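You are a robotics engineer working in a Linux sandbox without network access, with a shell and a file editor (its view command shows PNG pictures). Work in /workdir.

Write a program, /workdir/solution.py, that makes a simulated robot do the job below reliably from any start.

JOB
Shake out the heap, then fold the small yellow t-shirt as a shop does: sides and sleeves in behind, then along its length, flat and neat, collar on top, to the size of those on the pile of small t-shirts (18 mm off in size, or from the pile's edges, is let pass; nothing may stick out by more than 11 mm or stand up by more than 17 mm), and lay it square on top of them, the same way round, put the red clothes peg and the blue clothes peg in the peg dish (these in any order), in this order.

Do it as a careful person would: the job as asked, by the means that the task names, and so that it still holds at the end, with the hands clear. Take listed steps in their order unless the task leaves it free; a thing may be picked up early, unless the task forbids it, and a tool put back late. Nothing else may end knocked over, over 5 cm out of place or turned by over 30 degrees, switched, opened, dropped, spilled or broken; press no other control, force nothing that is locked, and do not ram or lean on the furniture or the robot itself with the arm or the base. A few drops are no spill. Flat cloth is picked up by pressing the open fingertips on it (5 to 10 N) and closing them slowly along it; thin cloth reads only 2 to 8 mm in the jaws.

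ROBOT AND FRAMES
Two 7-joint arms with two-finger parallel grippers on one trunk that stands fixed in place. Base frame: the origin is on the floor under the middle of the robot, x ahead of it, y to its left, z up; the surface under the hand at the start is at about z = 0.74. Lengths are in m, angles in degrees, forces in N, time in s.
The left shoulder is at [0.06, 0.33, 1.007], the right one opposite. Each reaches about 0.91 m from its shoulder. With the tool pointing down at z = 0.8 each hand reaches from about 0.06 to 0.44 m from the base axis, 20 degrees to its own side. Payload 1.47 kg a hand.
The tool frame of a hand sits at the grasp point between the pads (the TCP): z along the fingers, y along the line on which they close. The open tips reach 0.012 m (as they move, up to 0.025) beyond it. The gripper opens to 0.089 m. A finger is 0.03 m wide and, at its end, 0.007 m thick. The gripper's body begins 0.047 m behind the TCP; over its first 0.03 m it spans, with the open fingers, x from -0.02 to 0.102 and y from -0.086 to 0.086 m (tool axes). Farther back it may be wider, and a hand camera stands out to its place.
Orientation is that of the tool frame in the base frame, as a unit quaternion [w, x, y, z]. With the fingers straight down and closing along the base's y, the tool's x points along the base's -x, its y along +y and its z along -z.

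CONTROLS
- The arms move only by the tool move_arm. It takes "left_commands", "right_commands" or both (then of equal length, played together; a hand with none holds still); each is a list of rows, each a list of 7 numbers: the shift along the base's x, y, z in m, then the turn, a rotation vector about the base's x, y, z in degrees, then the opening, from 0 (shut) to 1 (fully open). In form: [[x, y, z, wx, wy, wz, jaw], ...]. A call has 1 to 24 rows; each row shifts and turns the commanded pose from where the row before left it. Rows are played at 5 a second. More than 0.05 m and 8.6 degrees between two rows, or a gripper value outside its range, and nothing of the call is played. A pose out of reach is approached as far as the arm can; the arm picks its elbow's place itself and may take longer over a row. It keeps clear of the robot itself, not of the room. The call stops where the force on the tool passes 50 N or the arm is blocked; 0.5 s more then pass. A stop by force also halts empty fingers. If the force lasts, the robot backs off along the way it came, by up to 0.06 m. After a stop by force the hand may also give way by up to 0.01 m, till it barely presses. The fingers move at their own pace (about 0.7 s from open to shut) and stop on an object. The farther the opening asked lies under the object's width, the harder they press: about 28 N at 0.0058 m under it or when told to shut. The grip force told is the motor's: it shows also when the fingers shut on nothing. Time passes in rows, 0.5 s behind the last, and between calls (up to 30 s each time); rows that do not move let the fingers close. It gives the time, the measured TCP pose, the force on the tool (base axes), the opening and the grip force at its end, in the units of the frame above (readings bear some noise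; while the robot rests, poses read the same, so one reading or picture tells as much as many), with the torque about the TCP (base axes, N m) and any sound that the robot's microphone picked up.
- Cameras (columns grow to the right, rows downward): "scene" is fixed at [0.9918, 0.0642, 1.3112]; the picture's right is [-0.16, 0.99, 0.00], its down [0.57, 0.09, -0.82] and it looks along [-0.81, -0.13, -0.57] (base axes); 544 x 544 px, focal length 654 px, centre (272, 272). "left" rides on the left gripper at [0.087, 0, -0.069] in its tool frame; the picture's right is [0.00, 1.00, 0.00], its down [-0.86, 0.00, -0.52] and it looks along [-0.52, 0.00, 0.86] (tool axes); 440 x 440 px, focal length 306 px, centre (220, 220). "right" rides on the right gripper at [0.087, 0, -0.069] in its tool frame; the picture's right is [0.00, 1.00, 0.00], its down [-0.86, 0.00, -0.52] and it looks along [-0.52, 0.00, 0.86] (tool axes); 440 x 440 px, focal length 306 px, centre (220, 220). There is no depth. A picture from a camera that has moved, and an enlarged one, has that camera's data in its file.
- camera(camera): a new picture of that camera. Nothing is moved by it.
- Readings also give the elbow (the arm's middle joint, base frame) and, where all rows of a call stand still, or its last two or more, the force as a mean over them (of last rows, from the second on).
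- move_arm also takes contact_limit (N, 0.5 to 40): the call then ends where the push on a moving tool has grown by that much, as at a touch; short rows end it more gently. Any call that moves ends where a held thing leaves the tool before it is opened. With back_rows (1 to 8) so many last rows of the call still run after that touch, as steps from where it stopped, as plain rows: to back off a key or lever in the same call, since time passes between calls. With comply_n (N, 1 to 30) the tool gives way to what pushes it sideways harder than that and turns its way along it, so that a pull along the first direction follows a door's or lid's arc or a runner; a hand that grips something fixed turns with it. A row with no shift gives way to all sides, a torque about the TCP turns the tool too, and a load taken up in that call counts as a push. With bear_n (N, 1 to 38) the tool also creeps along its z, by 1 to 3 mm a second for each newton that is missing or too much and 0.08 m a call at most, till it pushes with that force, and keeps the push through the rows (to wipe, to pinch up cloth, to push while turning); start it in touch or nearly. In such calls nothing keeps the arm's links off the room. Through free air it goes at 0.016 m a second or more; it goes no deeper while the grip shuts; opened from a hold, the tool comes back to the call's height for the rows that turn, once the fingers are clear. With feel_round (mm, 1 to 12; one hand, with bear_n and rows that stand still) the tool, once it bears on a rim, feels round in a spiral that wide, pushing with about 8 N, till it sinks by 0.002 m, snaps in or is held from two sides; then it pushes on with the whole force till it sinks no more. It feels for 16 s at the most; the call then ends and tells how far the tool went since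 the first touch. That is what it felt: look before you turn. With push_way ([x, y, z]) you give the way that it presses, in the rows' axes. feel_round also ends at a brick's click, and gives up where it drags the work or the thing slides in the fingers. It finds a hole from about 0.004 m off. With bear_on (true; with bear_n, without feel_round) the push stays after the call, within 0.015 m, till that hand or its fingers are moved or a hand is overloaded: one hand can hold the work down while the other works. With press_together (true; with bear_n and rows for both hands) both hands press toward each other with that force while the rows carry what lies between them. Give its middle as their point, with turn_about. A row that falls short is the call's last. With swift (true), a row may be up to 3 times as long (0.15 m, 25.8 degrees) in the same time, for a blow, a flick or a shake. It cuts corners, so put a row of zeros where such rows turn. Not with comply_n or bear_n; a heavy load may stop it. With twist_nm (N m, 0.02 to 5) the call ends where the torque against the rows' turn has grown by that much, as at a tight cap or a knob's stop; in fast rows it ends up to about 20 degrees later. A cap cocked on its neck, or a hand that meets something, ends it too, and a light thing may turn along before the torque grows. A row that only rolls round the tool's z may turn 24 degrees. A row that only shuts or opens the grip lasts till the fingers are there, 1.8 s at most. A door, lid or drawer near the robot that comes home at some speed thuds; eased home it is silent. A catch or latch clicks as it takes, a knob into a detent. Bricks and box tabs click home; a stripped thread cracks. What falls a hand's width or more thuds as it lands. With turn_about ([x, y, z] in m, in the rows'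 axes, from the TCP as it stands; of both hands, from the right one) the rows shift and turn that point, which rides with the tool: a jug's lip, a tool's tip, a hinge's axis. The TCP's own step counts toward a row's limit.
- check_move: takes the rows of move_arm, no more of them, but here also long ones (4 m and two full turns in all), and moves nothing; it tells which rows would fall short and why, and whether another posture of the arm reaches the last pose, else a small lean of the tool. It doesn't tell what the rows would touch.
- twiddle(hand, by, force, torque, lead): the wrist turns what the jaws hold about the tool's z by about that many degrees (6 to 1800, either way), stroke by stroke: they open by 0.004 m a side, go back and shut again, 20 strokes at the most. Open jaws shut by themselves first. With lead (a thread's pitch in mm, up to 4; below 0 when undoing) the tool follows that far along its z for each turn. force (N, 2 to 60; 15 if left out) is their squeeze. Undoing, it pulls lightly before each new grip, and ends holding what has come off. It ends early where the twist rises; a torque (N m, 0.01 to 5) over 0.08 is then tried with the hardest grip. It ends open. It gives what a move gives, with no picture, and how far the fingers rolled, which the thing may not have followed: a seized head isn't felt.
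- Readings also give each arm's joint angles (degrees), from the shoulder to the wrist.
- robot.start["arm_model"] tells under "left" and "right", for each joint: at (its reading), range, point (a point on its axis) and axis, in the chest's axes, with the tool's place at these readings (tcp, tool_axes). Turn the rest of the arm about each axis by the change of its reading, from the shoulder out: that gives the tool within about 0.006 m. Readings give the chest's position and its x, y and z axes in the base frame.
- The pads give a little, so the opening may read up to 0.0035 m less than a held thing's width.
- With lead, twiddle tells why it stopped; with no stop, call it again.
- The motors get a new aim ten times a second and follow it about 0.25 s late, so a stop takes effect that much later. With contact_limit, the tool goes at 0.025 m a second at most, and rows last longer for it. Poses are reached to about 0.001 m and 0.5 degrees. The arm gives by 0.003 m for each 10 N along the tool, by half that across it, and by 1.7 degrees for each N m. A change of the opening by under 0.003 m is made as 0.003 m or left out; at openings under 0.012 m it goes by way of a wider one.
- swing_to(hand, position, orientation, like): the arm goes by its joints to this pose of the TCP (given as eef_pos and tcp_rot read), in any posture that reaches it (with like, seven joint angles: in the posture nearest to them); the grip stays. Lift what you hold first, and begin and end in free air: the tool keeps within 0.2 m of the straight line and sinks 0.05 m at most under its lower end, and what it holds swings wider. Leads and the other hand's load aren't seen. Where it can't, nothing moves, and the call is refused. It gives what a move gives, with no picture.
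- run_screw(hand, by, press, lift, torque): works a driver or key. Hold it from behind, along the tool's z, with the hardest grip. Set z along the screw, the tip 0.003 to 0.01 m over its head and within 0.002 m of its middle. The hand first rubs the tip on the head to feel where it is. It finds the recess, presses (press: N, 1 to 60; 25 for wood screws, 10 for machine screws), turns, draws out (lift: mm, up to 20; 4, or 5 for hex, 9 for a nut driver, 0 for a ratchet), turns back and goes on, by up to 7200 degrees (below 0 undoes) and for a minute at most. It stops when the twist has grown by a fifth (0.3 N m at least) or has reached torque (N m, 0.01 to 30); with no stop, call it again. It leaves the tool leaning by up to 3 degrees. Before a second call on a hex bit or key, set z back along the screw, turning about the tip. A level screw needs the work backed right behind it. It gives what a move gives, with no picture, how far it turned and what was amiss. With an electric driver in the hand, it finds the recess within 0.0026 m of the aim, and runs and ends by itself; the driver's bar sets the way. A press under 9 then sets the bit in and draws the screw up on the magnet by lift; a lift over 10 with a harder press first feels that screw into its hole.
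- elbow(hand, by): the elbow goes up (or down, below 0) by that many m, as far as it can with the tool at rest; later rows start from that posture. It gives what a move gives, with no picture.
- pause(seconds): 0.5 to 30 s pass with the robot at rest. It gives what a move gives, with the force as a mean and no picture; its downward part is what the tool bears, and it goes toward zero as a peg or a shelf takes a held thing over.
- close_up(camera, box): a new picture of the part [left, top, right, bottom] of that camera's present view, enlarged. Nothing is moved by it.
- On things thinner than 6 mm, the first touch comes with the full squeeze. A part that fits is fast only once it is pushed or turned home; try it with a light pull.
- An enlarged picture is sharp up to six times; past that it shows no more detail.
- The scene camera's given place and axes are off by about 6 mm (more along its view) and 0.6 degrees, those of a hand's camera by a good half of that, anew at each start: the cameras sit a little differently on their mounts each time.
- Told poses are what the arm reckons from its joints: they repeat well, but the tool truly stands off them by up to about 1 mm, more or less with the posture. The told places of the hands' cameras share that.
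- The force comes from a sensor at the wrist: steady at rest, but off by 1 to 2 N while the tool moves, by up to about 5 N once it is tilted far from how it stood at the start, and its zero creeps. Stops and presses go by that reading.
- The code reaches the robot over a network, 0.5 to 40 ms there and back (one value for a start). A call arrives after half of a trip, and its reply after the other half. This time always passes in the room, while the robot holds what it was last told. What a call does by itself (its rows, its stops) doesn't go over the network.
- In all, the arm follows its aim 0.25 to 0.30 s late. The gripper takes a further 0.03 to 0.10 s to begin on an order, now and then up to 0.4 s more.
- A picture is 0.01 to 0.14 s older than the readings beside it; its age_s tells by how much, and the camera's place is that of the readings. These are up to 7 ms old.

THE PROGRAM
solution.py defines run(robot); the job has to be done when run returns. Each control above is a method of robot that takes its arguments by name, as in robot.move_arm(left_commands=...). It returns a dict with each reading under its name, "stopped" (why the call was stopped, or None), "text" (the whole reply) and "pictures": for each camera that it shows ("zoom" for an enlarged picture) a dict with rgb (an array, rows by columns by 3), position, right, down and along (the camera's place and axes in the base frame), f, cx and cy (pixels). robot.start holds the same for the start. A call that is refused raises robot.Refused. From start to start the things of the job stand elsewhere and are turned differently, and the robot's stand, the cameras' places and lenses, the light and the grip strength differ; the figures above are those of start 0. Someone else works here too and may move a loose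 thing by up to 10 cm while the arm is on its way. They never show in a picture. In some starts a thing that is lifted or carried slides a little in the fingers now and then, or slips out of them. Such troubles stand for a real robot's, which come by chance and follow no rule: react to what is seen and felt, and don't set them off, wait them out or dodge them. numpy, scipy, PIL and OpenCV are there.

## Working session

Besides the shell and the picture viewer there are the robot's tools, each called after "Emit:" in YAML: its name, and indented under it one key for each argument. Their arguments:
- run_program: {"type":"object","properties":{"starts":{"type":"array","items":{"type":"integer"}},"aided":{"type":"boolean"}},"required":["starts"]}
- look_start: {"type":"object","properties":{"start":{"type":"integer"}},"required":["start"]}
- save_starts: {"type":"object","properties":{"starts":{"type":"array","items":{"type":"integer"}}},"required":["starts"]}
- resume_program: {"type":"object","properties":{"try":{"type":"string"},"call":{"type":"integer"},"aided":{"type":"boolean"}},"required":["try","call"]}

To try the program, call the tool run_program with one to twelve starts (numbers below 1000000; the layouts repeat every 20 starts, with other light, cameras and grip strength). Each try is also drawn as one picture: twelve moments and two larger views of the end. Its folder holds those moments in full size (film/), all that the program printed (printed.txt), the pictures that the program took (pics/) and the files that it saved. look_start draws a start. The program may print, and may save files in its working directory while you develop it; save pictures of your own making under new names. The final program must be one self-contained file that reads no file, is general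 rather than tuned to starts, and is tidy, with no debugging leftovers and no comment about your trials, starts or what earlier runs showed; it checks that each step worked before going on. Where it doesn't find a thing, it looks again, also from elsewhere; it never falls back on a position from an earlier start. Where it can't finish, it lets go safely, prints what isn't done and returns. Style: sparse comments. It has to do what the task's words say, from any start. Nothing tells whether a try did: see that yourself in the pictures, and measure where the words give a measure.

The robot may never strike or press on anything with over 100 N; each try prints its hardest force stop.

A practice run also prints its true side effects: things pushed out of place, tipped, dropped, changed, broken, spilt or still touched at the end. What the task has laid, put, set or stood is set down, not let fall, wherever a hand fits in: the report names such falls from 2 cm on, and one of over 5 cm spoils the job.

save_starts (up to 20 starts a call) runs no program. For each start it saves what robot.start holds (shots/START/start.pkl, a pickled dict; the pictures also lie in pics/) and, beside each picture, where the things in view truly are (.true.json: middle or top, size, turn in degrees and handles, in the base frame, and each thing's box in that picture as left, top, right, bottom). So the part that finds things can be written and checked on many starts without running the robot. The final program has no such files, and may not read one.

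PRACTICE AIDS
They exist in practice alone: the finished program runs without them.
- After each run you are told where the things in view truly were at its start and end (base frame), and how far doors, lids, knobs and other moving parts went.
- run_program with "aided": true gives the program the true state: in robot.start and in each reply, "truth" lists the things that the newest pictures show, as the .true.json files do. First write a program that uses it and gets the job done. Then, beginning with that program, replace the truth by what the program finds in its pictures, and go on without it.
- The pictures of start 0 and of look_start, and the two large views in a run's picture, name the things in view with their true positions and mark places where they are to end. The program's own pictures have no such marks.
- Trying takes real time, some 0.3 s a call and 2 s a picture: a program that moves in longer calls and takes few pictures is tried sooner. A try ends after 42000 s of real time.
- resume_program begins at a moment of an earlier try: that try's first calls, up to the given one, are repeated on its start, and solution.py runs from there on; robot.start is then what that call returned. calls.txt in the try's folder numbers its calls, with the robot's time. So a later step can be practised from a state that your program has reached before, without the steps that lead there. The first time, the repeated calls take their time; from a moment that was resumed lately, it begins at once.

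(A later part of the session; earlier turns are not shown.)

View /workdir/w/a.png

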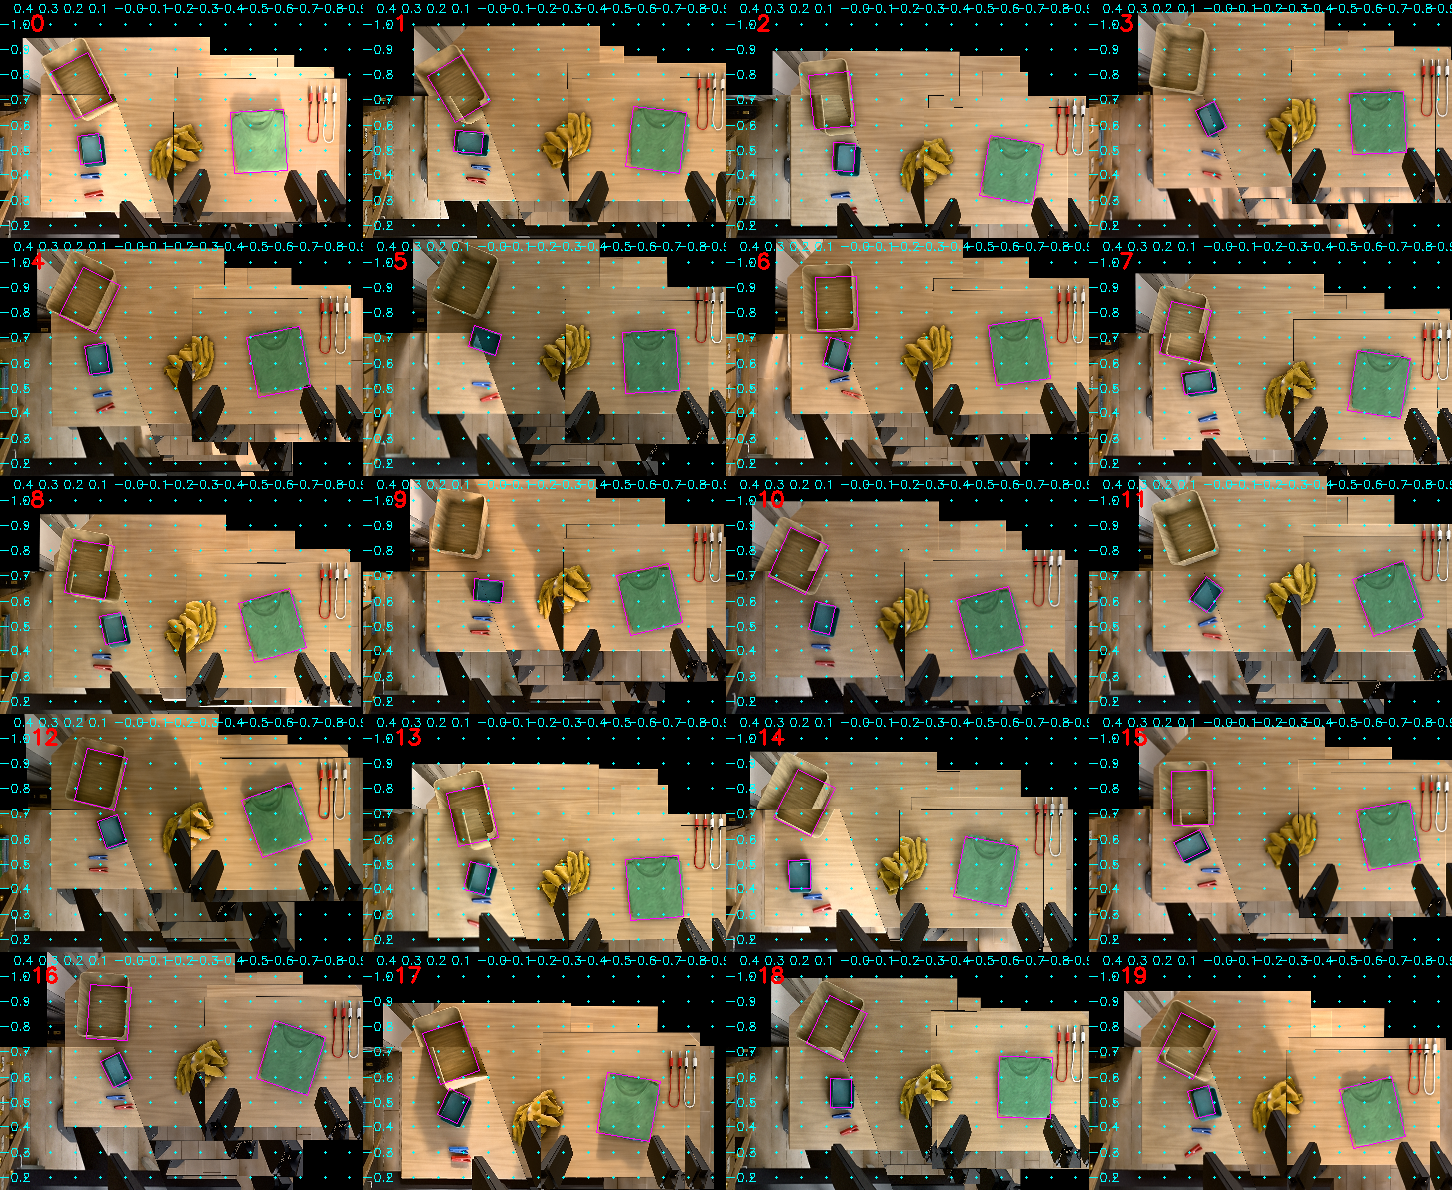

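```bash
cd /workdir; ls runs | head -40 | tr '\n' ' '; echo; for e in 6 7 8 9 10 11 12; do echo "== e$e"; cat w/e$e.py | cut -c1-220; done | head -330
```

```text
002_start0 003_start0 004_start0 004_start1 004_start13 004_start17 004_start2 004_start5 005_start0 005_start1 005_start10 005_start14 005_start4 005_start8 006_start0 006_start1 006_start10 006_start12 006_start14 006_start17 006_start19 006_start2 006_start4 006_start5 006_start7 006_start8 007_start16 007_start5 008_start0 008_start1 008_start10 008_start12 008_start14 008_start16 008_start19 008_start2 008_start4 008_start5 008_start7 008_start9 
== e6
WIG = 0.0012
class X:
    def __init__(s, robot):
        s.robot = robot; s.a = Arms(robot); loglook(robot.start, 'start'); say('clock', time.time())
        s.pc = np.array([0.421, -0.639]); s.pu = way(-10); s.pv = leftof(s.pu)
    def look(s, cam='right'):
        r = s.robot.camera(camera=cam); loglook(r, cam); return r['pictures'][cam]
    def stereo(s, c, z=0.):
        R = facing(0, 31.3); cam = R.apply([0.087, 0, -0.069 - NIB])
        s.a.move({'right': [(at(c + [-0.03, -0.06], 0.33 + z) - cam, R, 1.)]}, 0.11); p = s.look()
        s.a.move({'right': [(at(c + [-0.03, 0.06], 0.33 + z) - cam, R, 1.)]}, 0.11); s.look()
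        s.blob = View(p, TABLE + 0.012 + z).shirt()
    def box(s, u):
        v = leftof(u); A, B = s.blob.points @ u, s.blob.points @ v
        ma, mb = A.mean(), B.mean()
        a = np.percentile(A[abs(B - mb) < 0.04], [0.5, 99.5]); b = np.percentile(B[abs(A - ma) < 0.04], [0.5, 99.5])
        say('box', a, b, np.diff(a), np.diff(b)); return a, b
    def go(s, stops, step=0.03):
        s.a.move({'right': [(p, reaching('right', p, facing(h))) for p, h in stops]}, step)
    def pull(s, u, gap):
        a = s.a; v = leftof(u); A, B = s.box(u)
        f = (A[0] + 0.012) * u + B.mean() * v
        a.pinch({'right': (f, angle(u) - 90)}, lift=0.006)
        goal = s.pc + (0.215 + gap) * s.pv - 0.10 * s.pu; h = angle(s.pu) - 90
        s.go([(at(goal + 0.06 * s.pu, 0.015), h), (at(goal, 0.012), h)])
        a.release(['right'], -s.pu)
        s.stereo(goal + 0.1 * s.pu)
    def sidedrag(s):
        a = s.a; u, v = s.pu, s.pv; A, B = s.box(u)
        f = A.mean() * u + (B[0] + 0.012) * v; h = angle(u)
        a.pinch({'right': (f, h)}, lift=0.015)
        goal = s.pc - (0.1075 - 0.03) * v
        s.go([(at(f + 0.01 * v, 0.10), h), (at(f - 0.07 * v, 0.10), h)]); s.look('scene')
        s.go([(at(goal + 0.03 * v, 0.075), h), (at(goal, 0.055), h)])
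        a.release(['right'], -v)
        s.stereo(s.pc, 0.04); s.look('scene')

def run(robot):
    x = X(robot); a = x.a
    if robot.start['time_s'] < 1:
        a.swing('right', np.array([0.45, -0.4, 1.24]), facing(0, 33)); x.look()
        t = TRUTH.get('small folded green t-shirt', dict(centre=[0.5, -0.55], yaw=-90)); c = np.array(t['centre'][:2]); u = way(wrap(t['yaw'] + 90, 180)); v = leftof(u)
        R = facing(angle(u) - 90)
        a.swing('right', at(c + 0.13 * v, 0.2), R)
        a.move({'right': [(at(c + 0.135 * v, 0.012), R, 0.5)]})
        for i in range(5): a.move({'right': [(at(c + (0.125 - 0.008 * i) * v, 0.012), R)]}, contact_limit=12)
        a.move({'right': [(at(c + 0.14 * v, 0.012), R), (at(c + 0.14 * v, 0.2), R)]})
        x.stereo(c, 0.04); say(TRUTH.get('small folded green t-shirt'), t); say('clock', time.time())
        return
    a.move({'left': [(np.array([0.55, 0.13, 1.0]), facing(-20), 1.)]})
    x.stereo(np.array([0.63, -0.21]))
    x.pull(way(3), 0.04)
    x.sidedrag()
    say('clock', time.time())
== e7
WIG = 0.0012
class X:
    def __init__(s, robot):
        s.robot = robot; s.a = Arms(robot); loglook(robot.start, 'start'); say('clock', time.time())
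        s.pc = np.array([0.421, -0.639]); s.pu = way(-10); s.pv = leftof(s.pu)
    def look(s, cam='right'):
        r = s.robot.camera(camera=cam); loglook(r, cam); return r['pictures'][cam]
    def stereo(s, c, z=0.):
        R = facing(0, 31.3); cam = R.apply([0.087, 0, -0.069 - NIB])
        s.a.move({'right': [(at(c + [-0.03, -0.06], 0.33 + z) - cam, R, 1.)]}, 0.11); p = s.look()
        s.a.move({'right': [(at(c + [-0.03, 0.06], 0.33 + z) - cam, R, 1.)]}, 0.11); s.look()
        s.blob = View(p, TABLE + 0.012 + z).shirt()
    def box(s, u):
        v = leftof(u); A, B = s.blob.points @ u, s.blob.points @ v
        ma, mb = A.mean(), B.mean()
        a = np.percentile(A[abs(B - mb) < 0.04], [0.5, 99.5]); b = np.percentile(B[abs(A - ma) < 0.04], [0.5, 99.5])
        say('box', a, b, np.diff(a), np.diff(b)); return a, b
    def go(s, stops, step=0.03):
        s.a.move({'right': [(p, reaching('right', p, facing(h))) for p, h in stops]}, step)
    def pull(s, u, gap):
        a = s.a; v = leftof(u); A, B = s.box(u)
        f = (A[0] + 0.012) * u + B.mean() * v
        a.pinch({'right': (f, angle(u) - 90)}, lift=0.006)
        goal = s.pc + (0.215 + gap) * s.pv - 0.10 * s.pu; h = angle(s.pu) - 90
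        s.go([(at(goal + 0.06 * s.pu, 0.015), h), (at(goal, 0.012), h)])
        a.release(['right'], -s.pu)
        s.stereo(goal + 0.1 * s.pu)
    def sidedrag(s):
        a = s.a; u, v = s.pu, s.pv; A, B = s.box(u)
        f = A.mean() * u + (B[0] + 0.012) * v; h = angle(u)
        a.pinch({'right': (f, h)}, lift=0.015)
        goal = s.pc - (0.1075 - 0.03) * v
        s.go([(at(f + 0.01 * v, 0.10), h), (at(f - 0.07 * v, 0.10), h)]); s.look('scene')
        s.go([(at(goal + 0.03 * v, 0.075), h), (at(goal, 0.055), h)])
        a.release(['right'], -v)
        s.stereo(s.pc, 0.04); s.look('scene')

    def flip(s, u):
        a = s.a; v = leftof(u); A, B = s.box(u)
        f = (A.mean() + 0.005) * u + (B[1] - 0.012) * v; h = angle(u)
        a.pinch({'right': (f, h)}, lift=0.015)
        s.go([(at(f - 0.03 * v, 0.08), h), (at(f - 0.11 * v, 0.17), h), (at(f - 0.19 * v, 0.23), h), (at(f - 0.2 * v, 0.28), h)], 0.04); s.look('scene'); s.look('left')
        u, v = s.pu, s.pv; h = angle(u)
        P = lambda y, z: (at(s.pc + 0.005 * u + y * v, 0.041 + z), h)
        s.go([P(0.125, 0.24)], 0.045)
        s.go([P(0.115, 0.205), P(0.07, 0.165), P(-0.02, 0.09), P(-0.08, 0.022)], 0.035)
        a.release(['right'], -v)
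        s.stereo(s.pc - 0.02 * u, 0.04)

def run(robot):
    x = X(robot); a = x.a
    a.move({'left': [(np.array([0.58, 0.13, 0.98]), facing(-85, 35), 1.)]})
    x.blob = View(robot.start['pictures']['right'], 0.76).shirt()
    x.flip(way(3))
    say(TRUTH.get('small folded green t-shirt'))
== e8
WIG = 0.0012
class X:
    def __init__(s, robot):
        s.robot = robot; s.a = Arms(robot); loglook(robot.start, 'start'); say('clock', time.time())
        s.pc = np.array([0.421, -0.639]); s.pu = way(-10); s.pv = leftof(s.pu)
    def look(s, cam='right'):
        r = s.robot.camera(camera=cam); loglook(r, cam); return r['pictures'][cam]
    def stereo(s, c, z=0.):
        R = facing(0, 31.3); cam = R.apply([0.087, 0, -0.069 - NIB])
        s.a.move({'right': [(at(c + [-0.03, -0.06], 0.33 + z) - cam, R, 1.)]}, 0.11); p = s.look()
        s.a.move({'right': [(at(c + [-0.03, 0.06], 0.33 + z) - cam, R, 1.)]}, 0.11); s.look()
        s.blob = View(p, TABLE + 0.012 + z).shirt()
    def box(s, u):
        v = leftof(u); A, B = s.blob.points @ u, s.blob.points @ v
        ma, mb = A.mean(), B.mean()
        a = np.percentile(A[abs(B - mb) < 0.04], [0.5, 99.5]); b = np.percentile(B[abs(A - ma) < 0.04], [0.5, 99.5])
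        say('box', a, b, np.diff(a), np.diff(b)); return a, b
    def go(s, stops, step=0.03):
        s.a.move({'right': [(p, reaching('right', p, facing(h))) for p, h in stops]}, step)
    def pose(s, p, u, roll):
        R = tilt(angle(u), roll) * facing(angle(u) - 90)
        return p, reaching('right', p, R)
    def scoop(s, e, u, roll=35, w=0.05, deep=0.022):
        a = s.a; r = np.radians(roll); R = tilt(angle(u), roll) * facing(angle(u) - 90)
        Z = lambda w: (w / 2 + 0.007) * np.sin(r) + 0.001
        N = lambda w, d=deep: at(e + d * u, Z(w))
        a.move({'right': [(N(w, 0.012) + 0.08 * UP, R, w / FULL)]}, 0.1)
        a.move({'right': [(N(w, 0.012) + 0.02 * UP, R), (N(w, 0.012) + 0.004 * UP, R), (N(w, 0.012), R)]})
        a.move({'right': [(N(w), R)] + [(N(k), R, k / FULL) for k in np.linspace(w, 0.01, 5)[1:]] + [(N(0.01), R, 0.)] * 3})
    def over(s, u):
        a = s.a; v = leftof(u); A, B = s.box(u)
        e = np.array([0.503, -0.214])
        s.scoop(e, u); s.look('scene')
        pu = s.pu; P = lambda x, z, roll: s.pose(at(s.pc + x * pu, z), pu, roll)
        a.move({'right': [s.pose(at(e + 0.022 * u, 0.02), u, 35), s.pose(at([0.585, -0.4], 0.02), u, 35), P(0.165, 0.02, 35)]}, 0.04)
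        s.look('left')
        a.move({'right': [P(0.175, 0.08, 30), P(0.15, 0.13, 25), P(0.07, 0.15, 20), P(-0.05, 0.15, 20)]}, 0.035); s.look('left')
        a.move({'right': [P(-0.08, 0.115, 25), P(-0.1, 0.075, 35), P(-0.102, 0.055, 35)]}, 0.025)
        a.move({'right': [(*P(-0.104, 0.058, 35), 0.2), (*P(-0.108, 0.06, 35), 0.45), P(-0.14, 0.075, 35), P(-0.14, 0.16, 30)]})
        s.stereo(s.pc - 0.02 * pu, 0.04)
    def hang(s, u):
        a = s.a; v = leftof(u)
        e = np.array([0.503, -0.214])
        s.scoop(e, u)
        Q = lambda x, z, roll: s.pose(at(e + x * u, z), u, roll)
        a.move({'right': [Q(0.03, 0.06, 35), Q(0.08, 0.16, 20), Q(0.16, 0.25, 5), Q(0.19, 0.33, 0)]}, 0.04); s.look('scene')
        pu = s.pu; far = s.pc + 0.135 * pu
        def P(x, z, roll): p = at(s.pc + x * pu, z); return p, reaching('right', p, tilt(angle(pu), roll) * facing(angle(pu) + 90))
        a.move({'right': [(at((e + 0.19 * u + far) / 2, 0.33), facing(0)), P(0.135, 0.32, 0)]}, 0.04); s.look('left')
        a.move({'right': [P(0.13, 0.285, 0), P(0.10, 0.255, 5), P(0.03, 0.215, 15), P(-0.05, 0.15, 25), P(-0.095, 0.085, 35), P(-0.102, 0.055, 35)]}, 0.03)
        a.move({'right': [(*P(-0.104, 0.058, 35), 0.2), (*P(-0.108, 0.06, 35), 0.45), P(-0.14, 0.075, 35), P(-0.14, 0.16, 30)]})
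        s.stereo(s.pc - 0.02 * pu, 0.04)

def run(robot):
    x = X(robot); a = x.a
    a.move({'left': [(np.array([0.56, 0.08, 0.95]), facing(-85, 75), 1.)]})
    x.blob = View(robot.start['pictures']['right'], 0.76).shirt()
    x.hang(way(3))
    say(TRUTH.get('small folded green t-shirt'))
== e9
WIG = 0.0012
class X:
    def __init__(s, robot):
        s.robot = robot; s.a = Arms(robot); loglook(robot.start, 'start'); say('clock', time.time())
        s.pc = np.array([0.421, -0.639]); s.pu = way(-10); s.pv = leftof(s.pu)
    def look(s, cam='right'):
        r = s.robot.camera(camera=cam); loglook(r, cam); return r['pictures'][cam]
    def stereo(s, c, z=0.):
        R = facing(0, 31.3); cam = R.apply([0.087, 0, -0.069 - NIB])
        s.a.move({'right': [(at(c + [-0.03, -0.06], 0.33 + z) - cam, R, 1.)]}, 0.11); p = s.look()
        s.a.move({'right': [(at(c + [-0.03, 0.06], 0.33 + z) - cam, R, 1.)]}, 0.11); p = s.look()
        s.blob = View(p, TABLE + 0.016 + z).shirt()
    def box(s, u):
        v = leftof(u); A, B = s.blob.points @ u, s.blob.points @ v
        ma, mb = A.mean(), B.mean()
        a = np.percentile(A[abs(B - mb) < 0.04], [0.5, 99.5]); b = np.percentile(B[abs(A - ma) < 0.04], [0.5, 99.5])
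        say('box', a, b, np.diff(a), np.diff(b)); return a, b
    def go(s, stops, step=0.03):
        s.a.move({'right': [(p, reaching('right', p, facing(h))) for p, h in stops]}, step)
    def scoop(s, e, n, heading, roll=35, w=0.05, deep=0.026):
        a = s.a; r = np.radians(roll); R = tilt(angle(n), roll) * facing(heading)
        Z = lambda w: (w / 2 + 0.007) * np.sin(r) + 0.001
        N = lambda w, d=deep: at(e + d * n, Z(w))
        a.move({'right': [(N(w, 0.008) + 0.07 * UP, R, w / FULL)]}, 0.1)
        a.move({'right': [(N(w, 0.008) + 0.02 * UP, R), (N(w, 0.008) + 0.004 * UP, R), (N(w, 0.008), R), (N(w), R)]})
        t = np.r_[leftof(n), 0] * 0.0012
        a.move({'right': [(N(k) + t * (-1) ** i, R, j / FULL) for i, (k, j) in enumerate([(0.045, 0.038), (0.036, 0.025), (0.026, 0.012), (0.016, 0), (0.011, 0), (0.01, 0), (0.01, 0), (0.012, 0)])]})
    def pull(s, u, gap):
        a = s.a; v = leftof(u); A, B = s.box(u)
        f = (A[0] + 0.012) * u + B.mean() * v
        a.pinch({'right': (f, angle(u) - 90)}, lift=0.006)
        goal = s.pc + (0.215 + gap) * s.pv - 0.10 * s.pu; h = angle(s.pu) - 90
        s.go([(at(goal + 0.06 * s.pu, 0.015), h), (at(goal, 0.012), h)])
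        a.release(['right'], -s.pu)
        s.stereo(goal + 0.1 * s.pu + [0, 0.04])
    def turn(s, u):
        a = s.a; v = leftof(u); h = angle(u); A, B = s.box(u)
        e = A.mean() * u + B[1] * v
        s.scoop(e, -v, h); s.look('scene')
        def P(y, z, roll): p = at(e - y * v, z); return p, reaching('right', p, tilt(angle(-v), roll) * facing(h))
        a.move({'right': [P(0.035, 0.06, 30), P(0.09, 0.125, 20), P(0.2, 0.175, 0)]}, 0.035); s.look('scene'); s.look('left')
        u, v = s.pu, s.pv; h = angle(u); e = s.pc + 0.1075 * v
        a.move({'right': [P(0.04, 0.19, -10), P(0.12, 0.165, -20)]}, 0.035); s.look('left')
        a.move({'right': [P(0.17, 0.11, -30), P(0.187, 0.07, -35), P(0.19, 0.055, -35)]}, 0.03)
        a.move({'right': [(*P(0.192, 0.058, -35), 0.2), (*P(0.195, 0.06, -35), 0.45), P(0.225, 0.075, -35), P(0.225, 0.16, -25)]})
        s.stereo(s.pc - 0.02 * u, 0.04)

def run(robot):
    x = X(robot); a = x.a
    a.move({'left': [(np.array([0.56, 0.2, 1.0]), facing(-85, 60), 1.)]})
    x.blob = View(robot.start['pictures']['right'], 0.76).shirt()
    x.pull(way(3), 0.04)
    x.turn(way(-1))
    say(TRUTH.get('small folded green t-shirt'))
== e10
WIG = 0.0012
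class X:
    def __init__(s, robot):
        s.robot = robot; s.a = Arms(robot); loglook(robot.start, 'start'); say('clock', time.time())
        s.pc = np.array([0.421, -0.639]); s.pu = way(-10); s.pv = leftof(s.pu)
    def look(s, cam='right'):
        r = s.robot.camera(camera=cam); loglook(r, cam); return r['pictures'][cam]
    def stereo(s, c, z=0.):
        R = facing(0, 31.3); cam = R.apply([0.087, 0, -0.069 - NIB])
        s.a.move({'right': [(at(c + [-0.03, -0.06], 0.33 + z) - cam, R, 1.)]}, 0.11); p = s.look()
        s.a.move({'right': [(at(c + [-0.03, 0.06], 0.33 + z) - cam, R, 1.)]}, 0.11); p = s.look()
        s.blob = View(p, TABLE + 0.016 + z).shirt()
    def box(s, u):
        v = leftof(u); A, B = s.blob.points @ u, s.blob.points @ v
        ma, mb = A.mean(), B.mean()
        a = np.percentile(A[abs(B - mb) < 0.04], [0.5, 99.5]); b = np.percentile(B[abs(A - ma) < 0.04], [0.5, 99.5])
        say('box', a, b, np.diff(a), np.diff(b)); return a, b
    def go(s, stops, step=0.03):
        s.a.move({'right': [(p, reaching('right', p, facing(h))) for p, h in stops]}, step)
    def tow(s, u, R=0.1, H=0.125, tail=0.03):
        a = s.a; v = leftof(u); pu, pv = s.pu, s.pv
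        f = np.array([0.503, -0.214]) + 0.012 * u
        a.pinch({'right': (f, angle(u) - 90)}, 0.045, lift=0.008)
        def stop(pivot, th, z, under=0., L=0.19):
            rel = max(0, z - 0.02 - under); l = np.sqrt(L ** 2 - rel ** 2) - 0.1 * rel
            return at(pivot + l * way(th), z), th + 90 - 360
        p0 = f + 0.19 * u; th0 = angle(u) + 180; th1 = angle(pu) + 270
        Q = lambda x, y: s.pc + x * pu + y * pv
        end = -0.122 + 0.03 + 0.19
        stops = [stop(p0, t, 0.02) for t in np.linspace(th0, th1, 5)[1:]]
        stops += [stop(Q(end + tail + R, 0.38), th1, 0.05), stop(Q(end + tail + R, 0.31), th1, H)]
        s.go(stops, 0.04); s.look('left')
        stops = [stop(Q(end + tail + R, R), th1, H)]
        for t in np.linspace(0, 90, 7)[1:]:
            stops.append(stop(Q(end + tail + R * np.cos(np.radians(t)), R - R * np.sin(np.radians(t))), th1 - t, H, 0.04 * t / 90))
        s.go(stops[:4], 0.04); s.look('left')
        s.go(stops[4:] + [stop(Q(end, 0), th1 - 90, H, 0.04)], 0.04); s.look('left'); say(TRUTH.get('small folded green t-shirt'))
        s.go([stop(Q(end, 0), th1 - 90, z, 0.04) for z in (0.1, 0.075, 0.058)], 0.03)
        a.release(['right'], -pu)
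        s.stereo(s.pc - 0.02 * pu, 0.04)

def run(robot):
    x = X(robot); a = x.a
    a.move({'left': [(np.array([0.56, -0.02, 1.05]), facing(-90, 78), 1.)]})
    x.tow(way(3))
    say(TRUTH.get('small folded green t-shirt'))
== e11
WIG = 0.0012
class X:
    def __init__(s, robot):
        s.robot = robot; s.a = Arms(robot); loglook(robot.start, 'start'); say('clock', time.time())
        s.pc = np.array([0.421, -0.639]); s.pu = way(-10); s.pv = leftof(s.pu)
    def look(s, cam='right'):
        r = s.robot.camera(camera=cam); loglook(r, cam); return r['pictures'][cam]
    def stereo(s, c, z=0.):
        R = facing(0, 31.3); cam = R.apply([0.087, 0, -0.069 - NIB])
        s.a.move({'right': [(at(c + [-0.03, -0.06], 0.33 + z) - cam, R, 1.)]}, 0.11); p = s.look()
        s.a.move({'right': [(at(c + [-0.03, 0.06], 0.33 + z) - cam, R, 1.)]}, 0.11); p = s.look()
        s.blob = View(p, TABLE + 0.016 + z).shirt()
    def box(s, u):
        v = leftof(u); A, B = s.blob.points @ u, s.blob.points @ v
        ma, mb = A.mean(), B.mean()
        a = np.percentile(A[abs(B - mb) < 0.04], [0.5, 99.5]); b = np.percentile(B[abs(A - ma) < 0.04], [0.5, 99.5])
        say('box', a, b, np.diff(a), np.diff(b)); return a, b
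    def go(s, stops, step=0.03):
        s.a.move({'right': [(p, reaching('right', p, facing(h))) for p, h in stops]}, step)
    def slide(s, c, h, stops, force=4):
        a = s.a
        a.move({'right': [(at(c, 0.10), facing(h), 1.)]}, 0.1)
        a.move({'right': [(at(c, 0.05), facing(h)), (at(c, 0.022), facing(h)), (at(c, 0.012), facing(h))]})
        a.play({'right': [[0, 0, 0, 0, 0, 0, 1]] * 5}, bear_n=force)
        for part in stops:
            z = a.nib('right')[2] - TABLE
            a.move({'right': [(at(p, z), facing(t)) for p, t in part]}, 0.04, bear_n=force); s.look('left')
        a.move({'right': [(a.nib('right') + 0.02 * UP,), (a.nib('right') + 0.1 * UP,)]})
    def over(s, H=0.09):
        a = s.a; pu, pv = s.pu, s.pv; A, B = s.box(pu); h = angle(pu) - 90
        f = (A[0] + 0.012) * pu + B.mean() * pv
        a.pinch({'right': (f, h)}, 0.04, lift=0.015)
        Q = lambda x, z: (at(s.pc + x * pu, z), h)
        s.go([(at(f + 0.005 * pu, 0.05), h), (at(f + 0.008 * pu, H), h), Q(0.06, H), Q(-0.02, H)], 0.04); s.look('left')
        s.go([Q(-0.085, H - 0.005), Q(-0.1, 0.056)], 0.04)
        a.release(['right'], -pu)
        s.stereo(s.pc - 0.02 * pu, 0.04)

def run(robot):
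    x = X(robot); a = x.a
    a.move({'left': [(np.array([0.56, 0.03, 1.05]), facing(-90, 72), 1.)]})
    c = np.array([0.60, -0.21]); goal = x.pc + (0.122 + 0.035 + 0.097) * x.pu
    x.slide(c, 3, [[(c + [0.04, -0.04], -50)], [(np.array([0.71, -0.36]), -10), (goal + 0.02 * x.pu + 0.04 * x.pv, -10), (goal, -10)]])
    x.stereo(goal - [0.02, 0])
    x.over()
    say(TRUTH.get('small folded green t-shirt'))
== e12
WIG = 0.0012
def frame(blob, guess):
    t = np.roll(blob.edge, -6, 0) - np.roll(blob.edge, 6, 0)
    a = np.arctan2(t[:, 1], t[:, 0]); m = np.angle(np.exp(4j * a).sum()) / 4
    for _ in range(3):
        d = wrap(a - m, np.pi / 2); m += np.mean(d[abs(d) < 0.25])
    u = way(guess + wrap(np.degrees(m) - guess, 90)); v = leftof(u)
    A, B = (blob.edge - blob.centre) @ u, (blob.edge - blob.centre) @ v
    lo, hi = np.median(A[(A < 0) & (abs(B) < 0.08)]), np.percentile(A[(A > 0) & (abs(B) < 0.09)], 75)
```

```bash
cd /workdir; tail -50 w/e12.py | cut -c1-240; for r in 012 013 014 015 016 017; do ls -d runs/${r}_*; grep -c . runs/${r}_start2/log.txt; grep -E "x\.(flip|hang|turn|tow|over|slide|pull|sidedrag)" runs/${r}_start2/solution.py | tr '\n' ';' | cut -c1-200; echo; done; rm -f w/a.png; python3 w/st.py 016_start2 017_start2
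```

```text
        s.robot = robot; s.a = Arms(robot); loglook(robot.start, 'start'); say('clock', time.time())
        s.pc = np.array([0.421, -0.639]); s.pu = way(-10); s.pv = leftof(s.pu)
    def look(s, cam='right'):
        r = s.robot.camera(camera=cam); loglook(r, cam); return r['pictures'][cam]
    def stereo(s, c, z=0.):
        R = facing(0, 31.3); cam = R.apply([0.087, 0, -0.069 - NIB])
        s.a.move({'right': [(at(c + [-0.03, -0.06], 0.33 + z) - cam, R, 1.)]}, 0.11); p = s.look()
        s.a.move({'right': [(at(c + [-0.03, 0.06], 0.33 + z) - cam, R, 1.)]}, 0.11); p = s.look()
        s.blob = View(p, TABLE + 0.016 + z).shirt()
    def go(s, stops, step=0.03):
        s.a.move({'right': [(p, reaching('right', p, facing(h))) for p, h in stops]}, step)
    def slide(s, c, h, stops, force=3.5):
        a = s.a
        a.move({'right': [(at(c, 0.10), facing(h), 1.)]}, 0.1)
        a.move({'right': [(at(c, 0.05), facing(h)), (at(c, 0.015), facing(h)), (at(c, 0.002), facing(h)), (at(c, -0.003), facing(h))]})
        z = a.nib('right')[2] - TABLE
        a.move({'right': [(at(p, z), facing(t)) for p, t in stops]}, 0.045, bear_n=force)
        a.move({'right': [(a.nib('right') + 0.02 * UP,), (a.nib('right') + 0.065 * UP,)]})
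    def over(s, c, u, L, H=0.09):
        a = s.a; pu = s.pu; h = angle(pu) - 90
        f = c - (L / 2 - 0.012) * u
        a.pinch({'right': (f, angle(u) - 90)}, 0.04, lift=0.015)
        Q = lambda x, z: (at(s.pc + x * pu, z), h)
        s.go([(at(f + 0.005 * pu, 0.05), h), (at(f + 0.008 * pu, H), h), Q(0.06, H), Q(-0.02, H), Q(-0.095, H - 0.005), Q(-0.112, 0.056)], 0.04)
        a.release(['right'], -pu)
        s.stereo(s.pc - 0.02 * pu, 0.04)
    def flip(s, f, u, L):
        a = s.a; v = leftof(u); pts = {'left': 0.072, 'right': -0.072}
        a.pinch({h: (f + 0.012 * u + l * v, angle(u) + (90 if h == 'left' else -90)) for h, l in pts.items()}, lift=0.015)
        o = f - 0.06 * u
        go = lambda stops, step: a.carry({h: [at(o + x * u + l * v, z) for x, z in stops] for h, l in pts.items()}, step)
        go([(0.02, 0.10), (-0.03, 0.19), (-0.03, L + 0.02)], 0.045); s.look('scene')
        go([(0.02, L + 0.005), (0.11, L - 0.05), (0.2, 0.11), (L, 0.04), (L + 0.01, 0.018)], 0.04)
        a.release(HANDS, u)
        return o + (L / 2 + 0.01) * u

def run(robot):
    x = X(robot); a = x.a
    a.move({'right': [(np.array([0.5, -0.3, 0.95]), facing(-80), 0.5)], 'left': [(np.array([0.5, -0.08, 0.97]), facing(60), 0.5)]}, 0.1)
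    c = x.flip(np.array([0.503, -0.214]), way(0), 0.255)
    a.move({'left': [(np.array([0.56, 0.0, 1.0]), facing(40)), (np.array([0.56, 0.13, 1.0]), facing(-20), 1.)]}, 0.1)
    x.stereo(c); c, u, L, W = frame(x.blob, 180)
    turn = wrap(angle(x.pu) - angle(u)); turn = turn if turn < 0 else turn - 360
    x.slide(c, 80, [(c + np.array([0.04, -0.02]) * k, 80 + turn * k) for k in (0.5, 1)])
    x.stereo(c + [0.04, -0.02]); c, u, L, W = frame(x.blob, angle(x.pu))
    d = angle(x.pu) - angle(u); goal = x.pc + (0.122 + 0.04 + 0.06) * x.pu
    x.slide(c - (L / 2 - 0.06) * u, -10, [(goal + 0.03 * x.pu + 0.24 * x.pv, -10 + d), (goal + 0.015 * x.pu + 0.04 * x.pv, -10 + d), (goal, -10 + d)])
    x.stereo(goal + [0.03, 0]); c, u, L, W = frame(x.blob, angle(x.pu))
    x.over(c, u, L); frame(x.blob, angle(x.pu))
    say(TRUTH.get('small folded green t-shirt'))
runs/012_start2
40
    x.over(way(3));

runs/013_start2
33
    x.hang(way(3));

runs/014_start2
56
    x.pull(way(3), 0.04);    x.turn(way(-1));

runs/015_start2
37
    x.tow(way(3));

runs/016_start2
53
    x.slide(c, 3, [[(c + [0.04, -0.04], -50)], [(np.array([0.71, -0.36]), -10), (goal + 0.02 * x.pu + 0.04 * x.pv, -10), (goal, -10)]]);    x.over();

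runs/017_start2
84
    c = x.flip(np.array([0.503, -0.214]), way(0), 0.255);    x.slide(c, 80, [(c + np.array([0.04, -0.02]) * k, 80 + turn * k) for k in (0.5, 1)]);    x.slide(c - (L / 2 - 0.06) * u, -10, [(goal + 0.03
```

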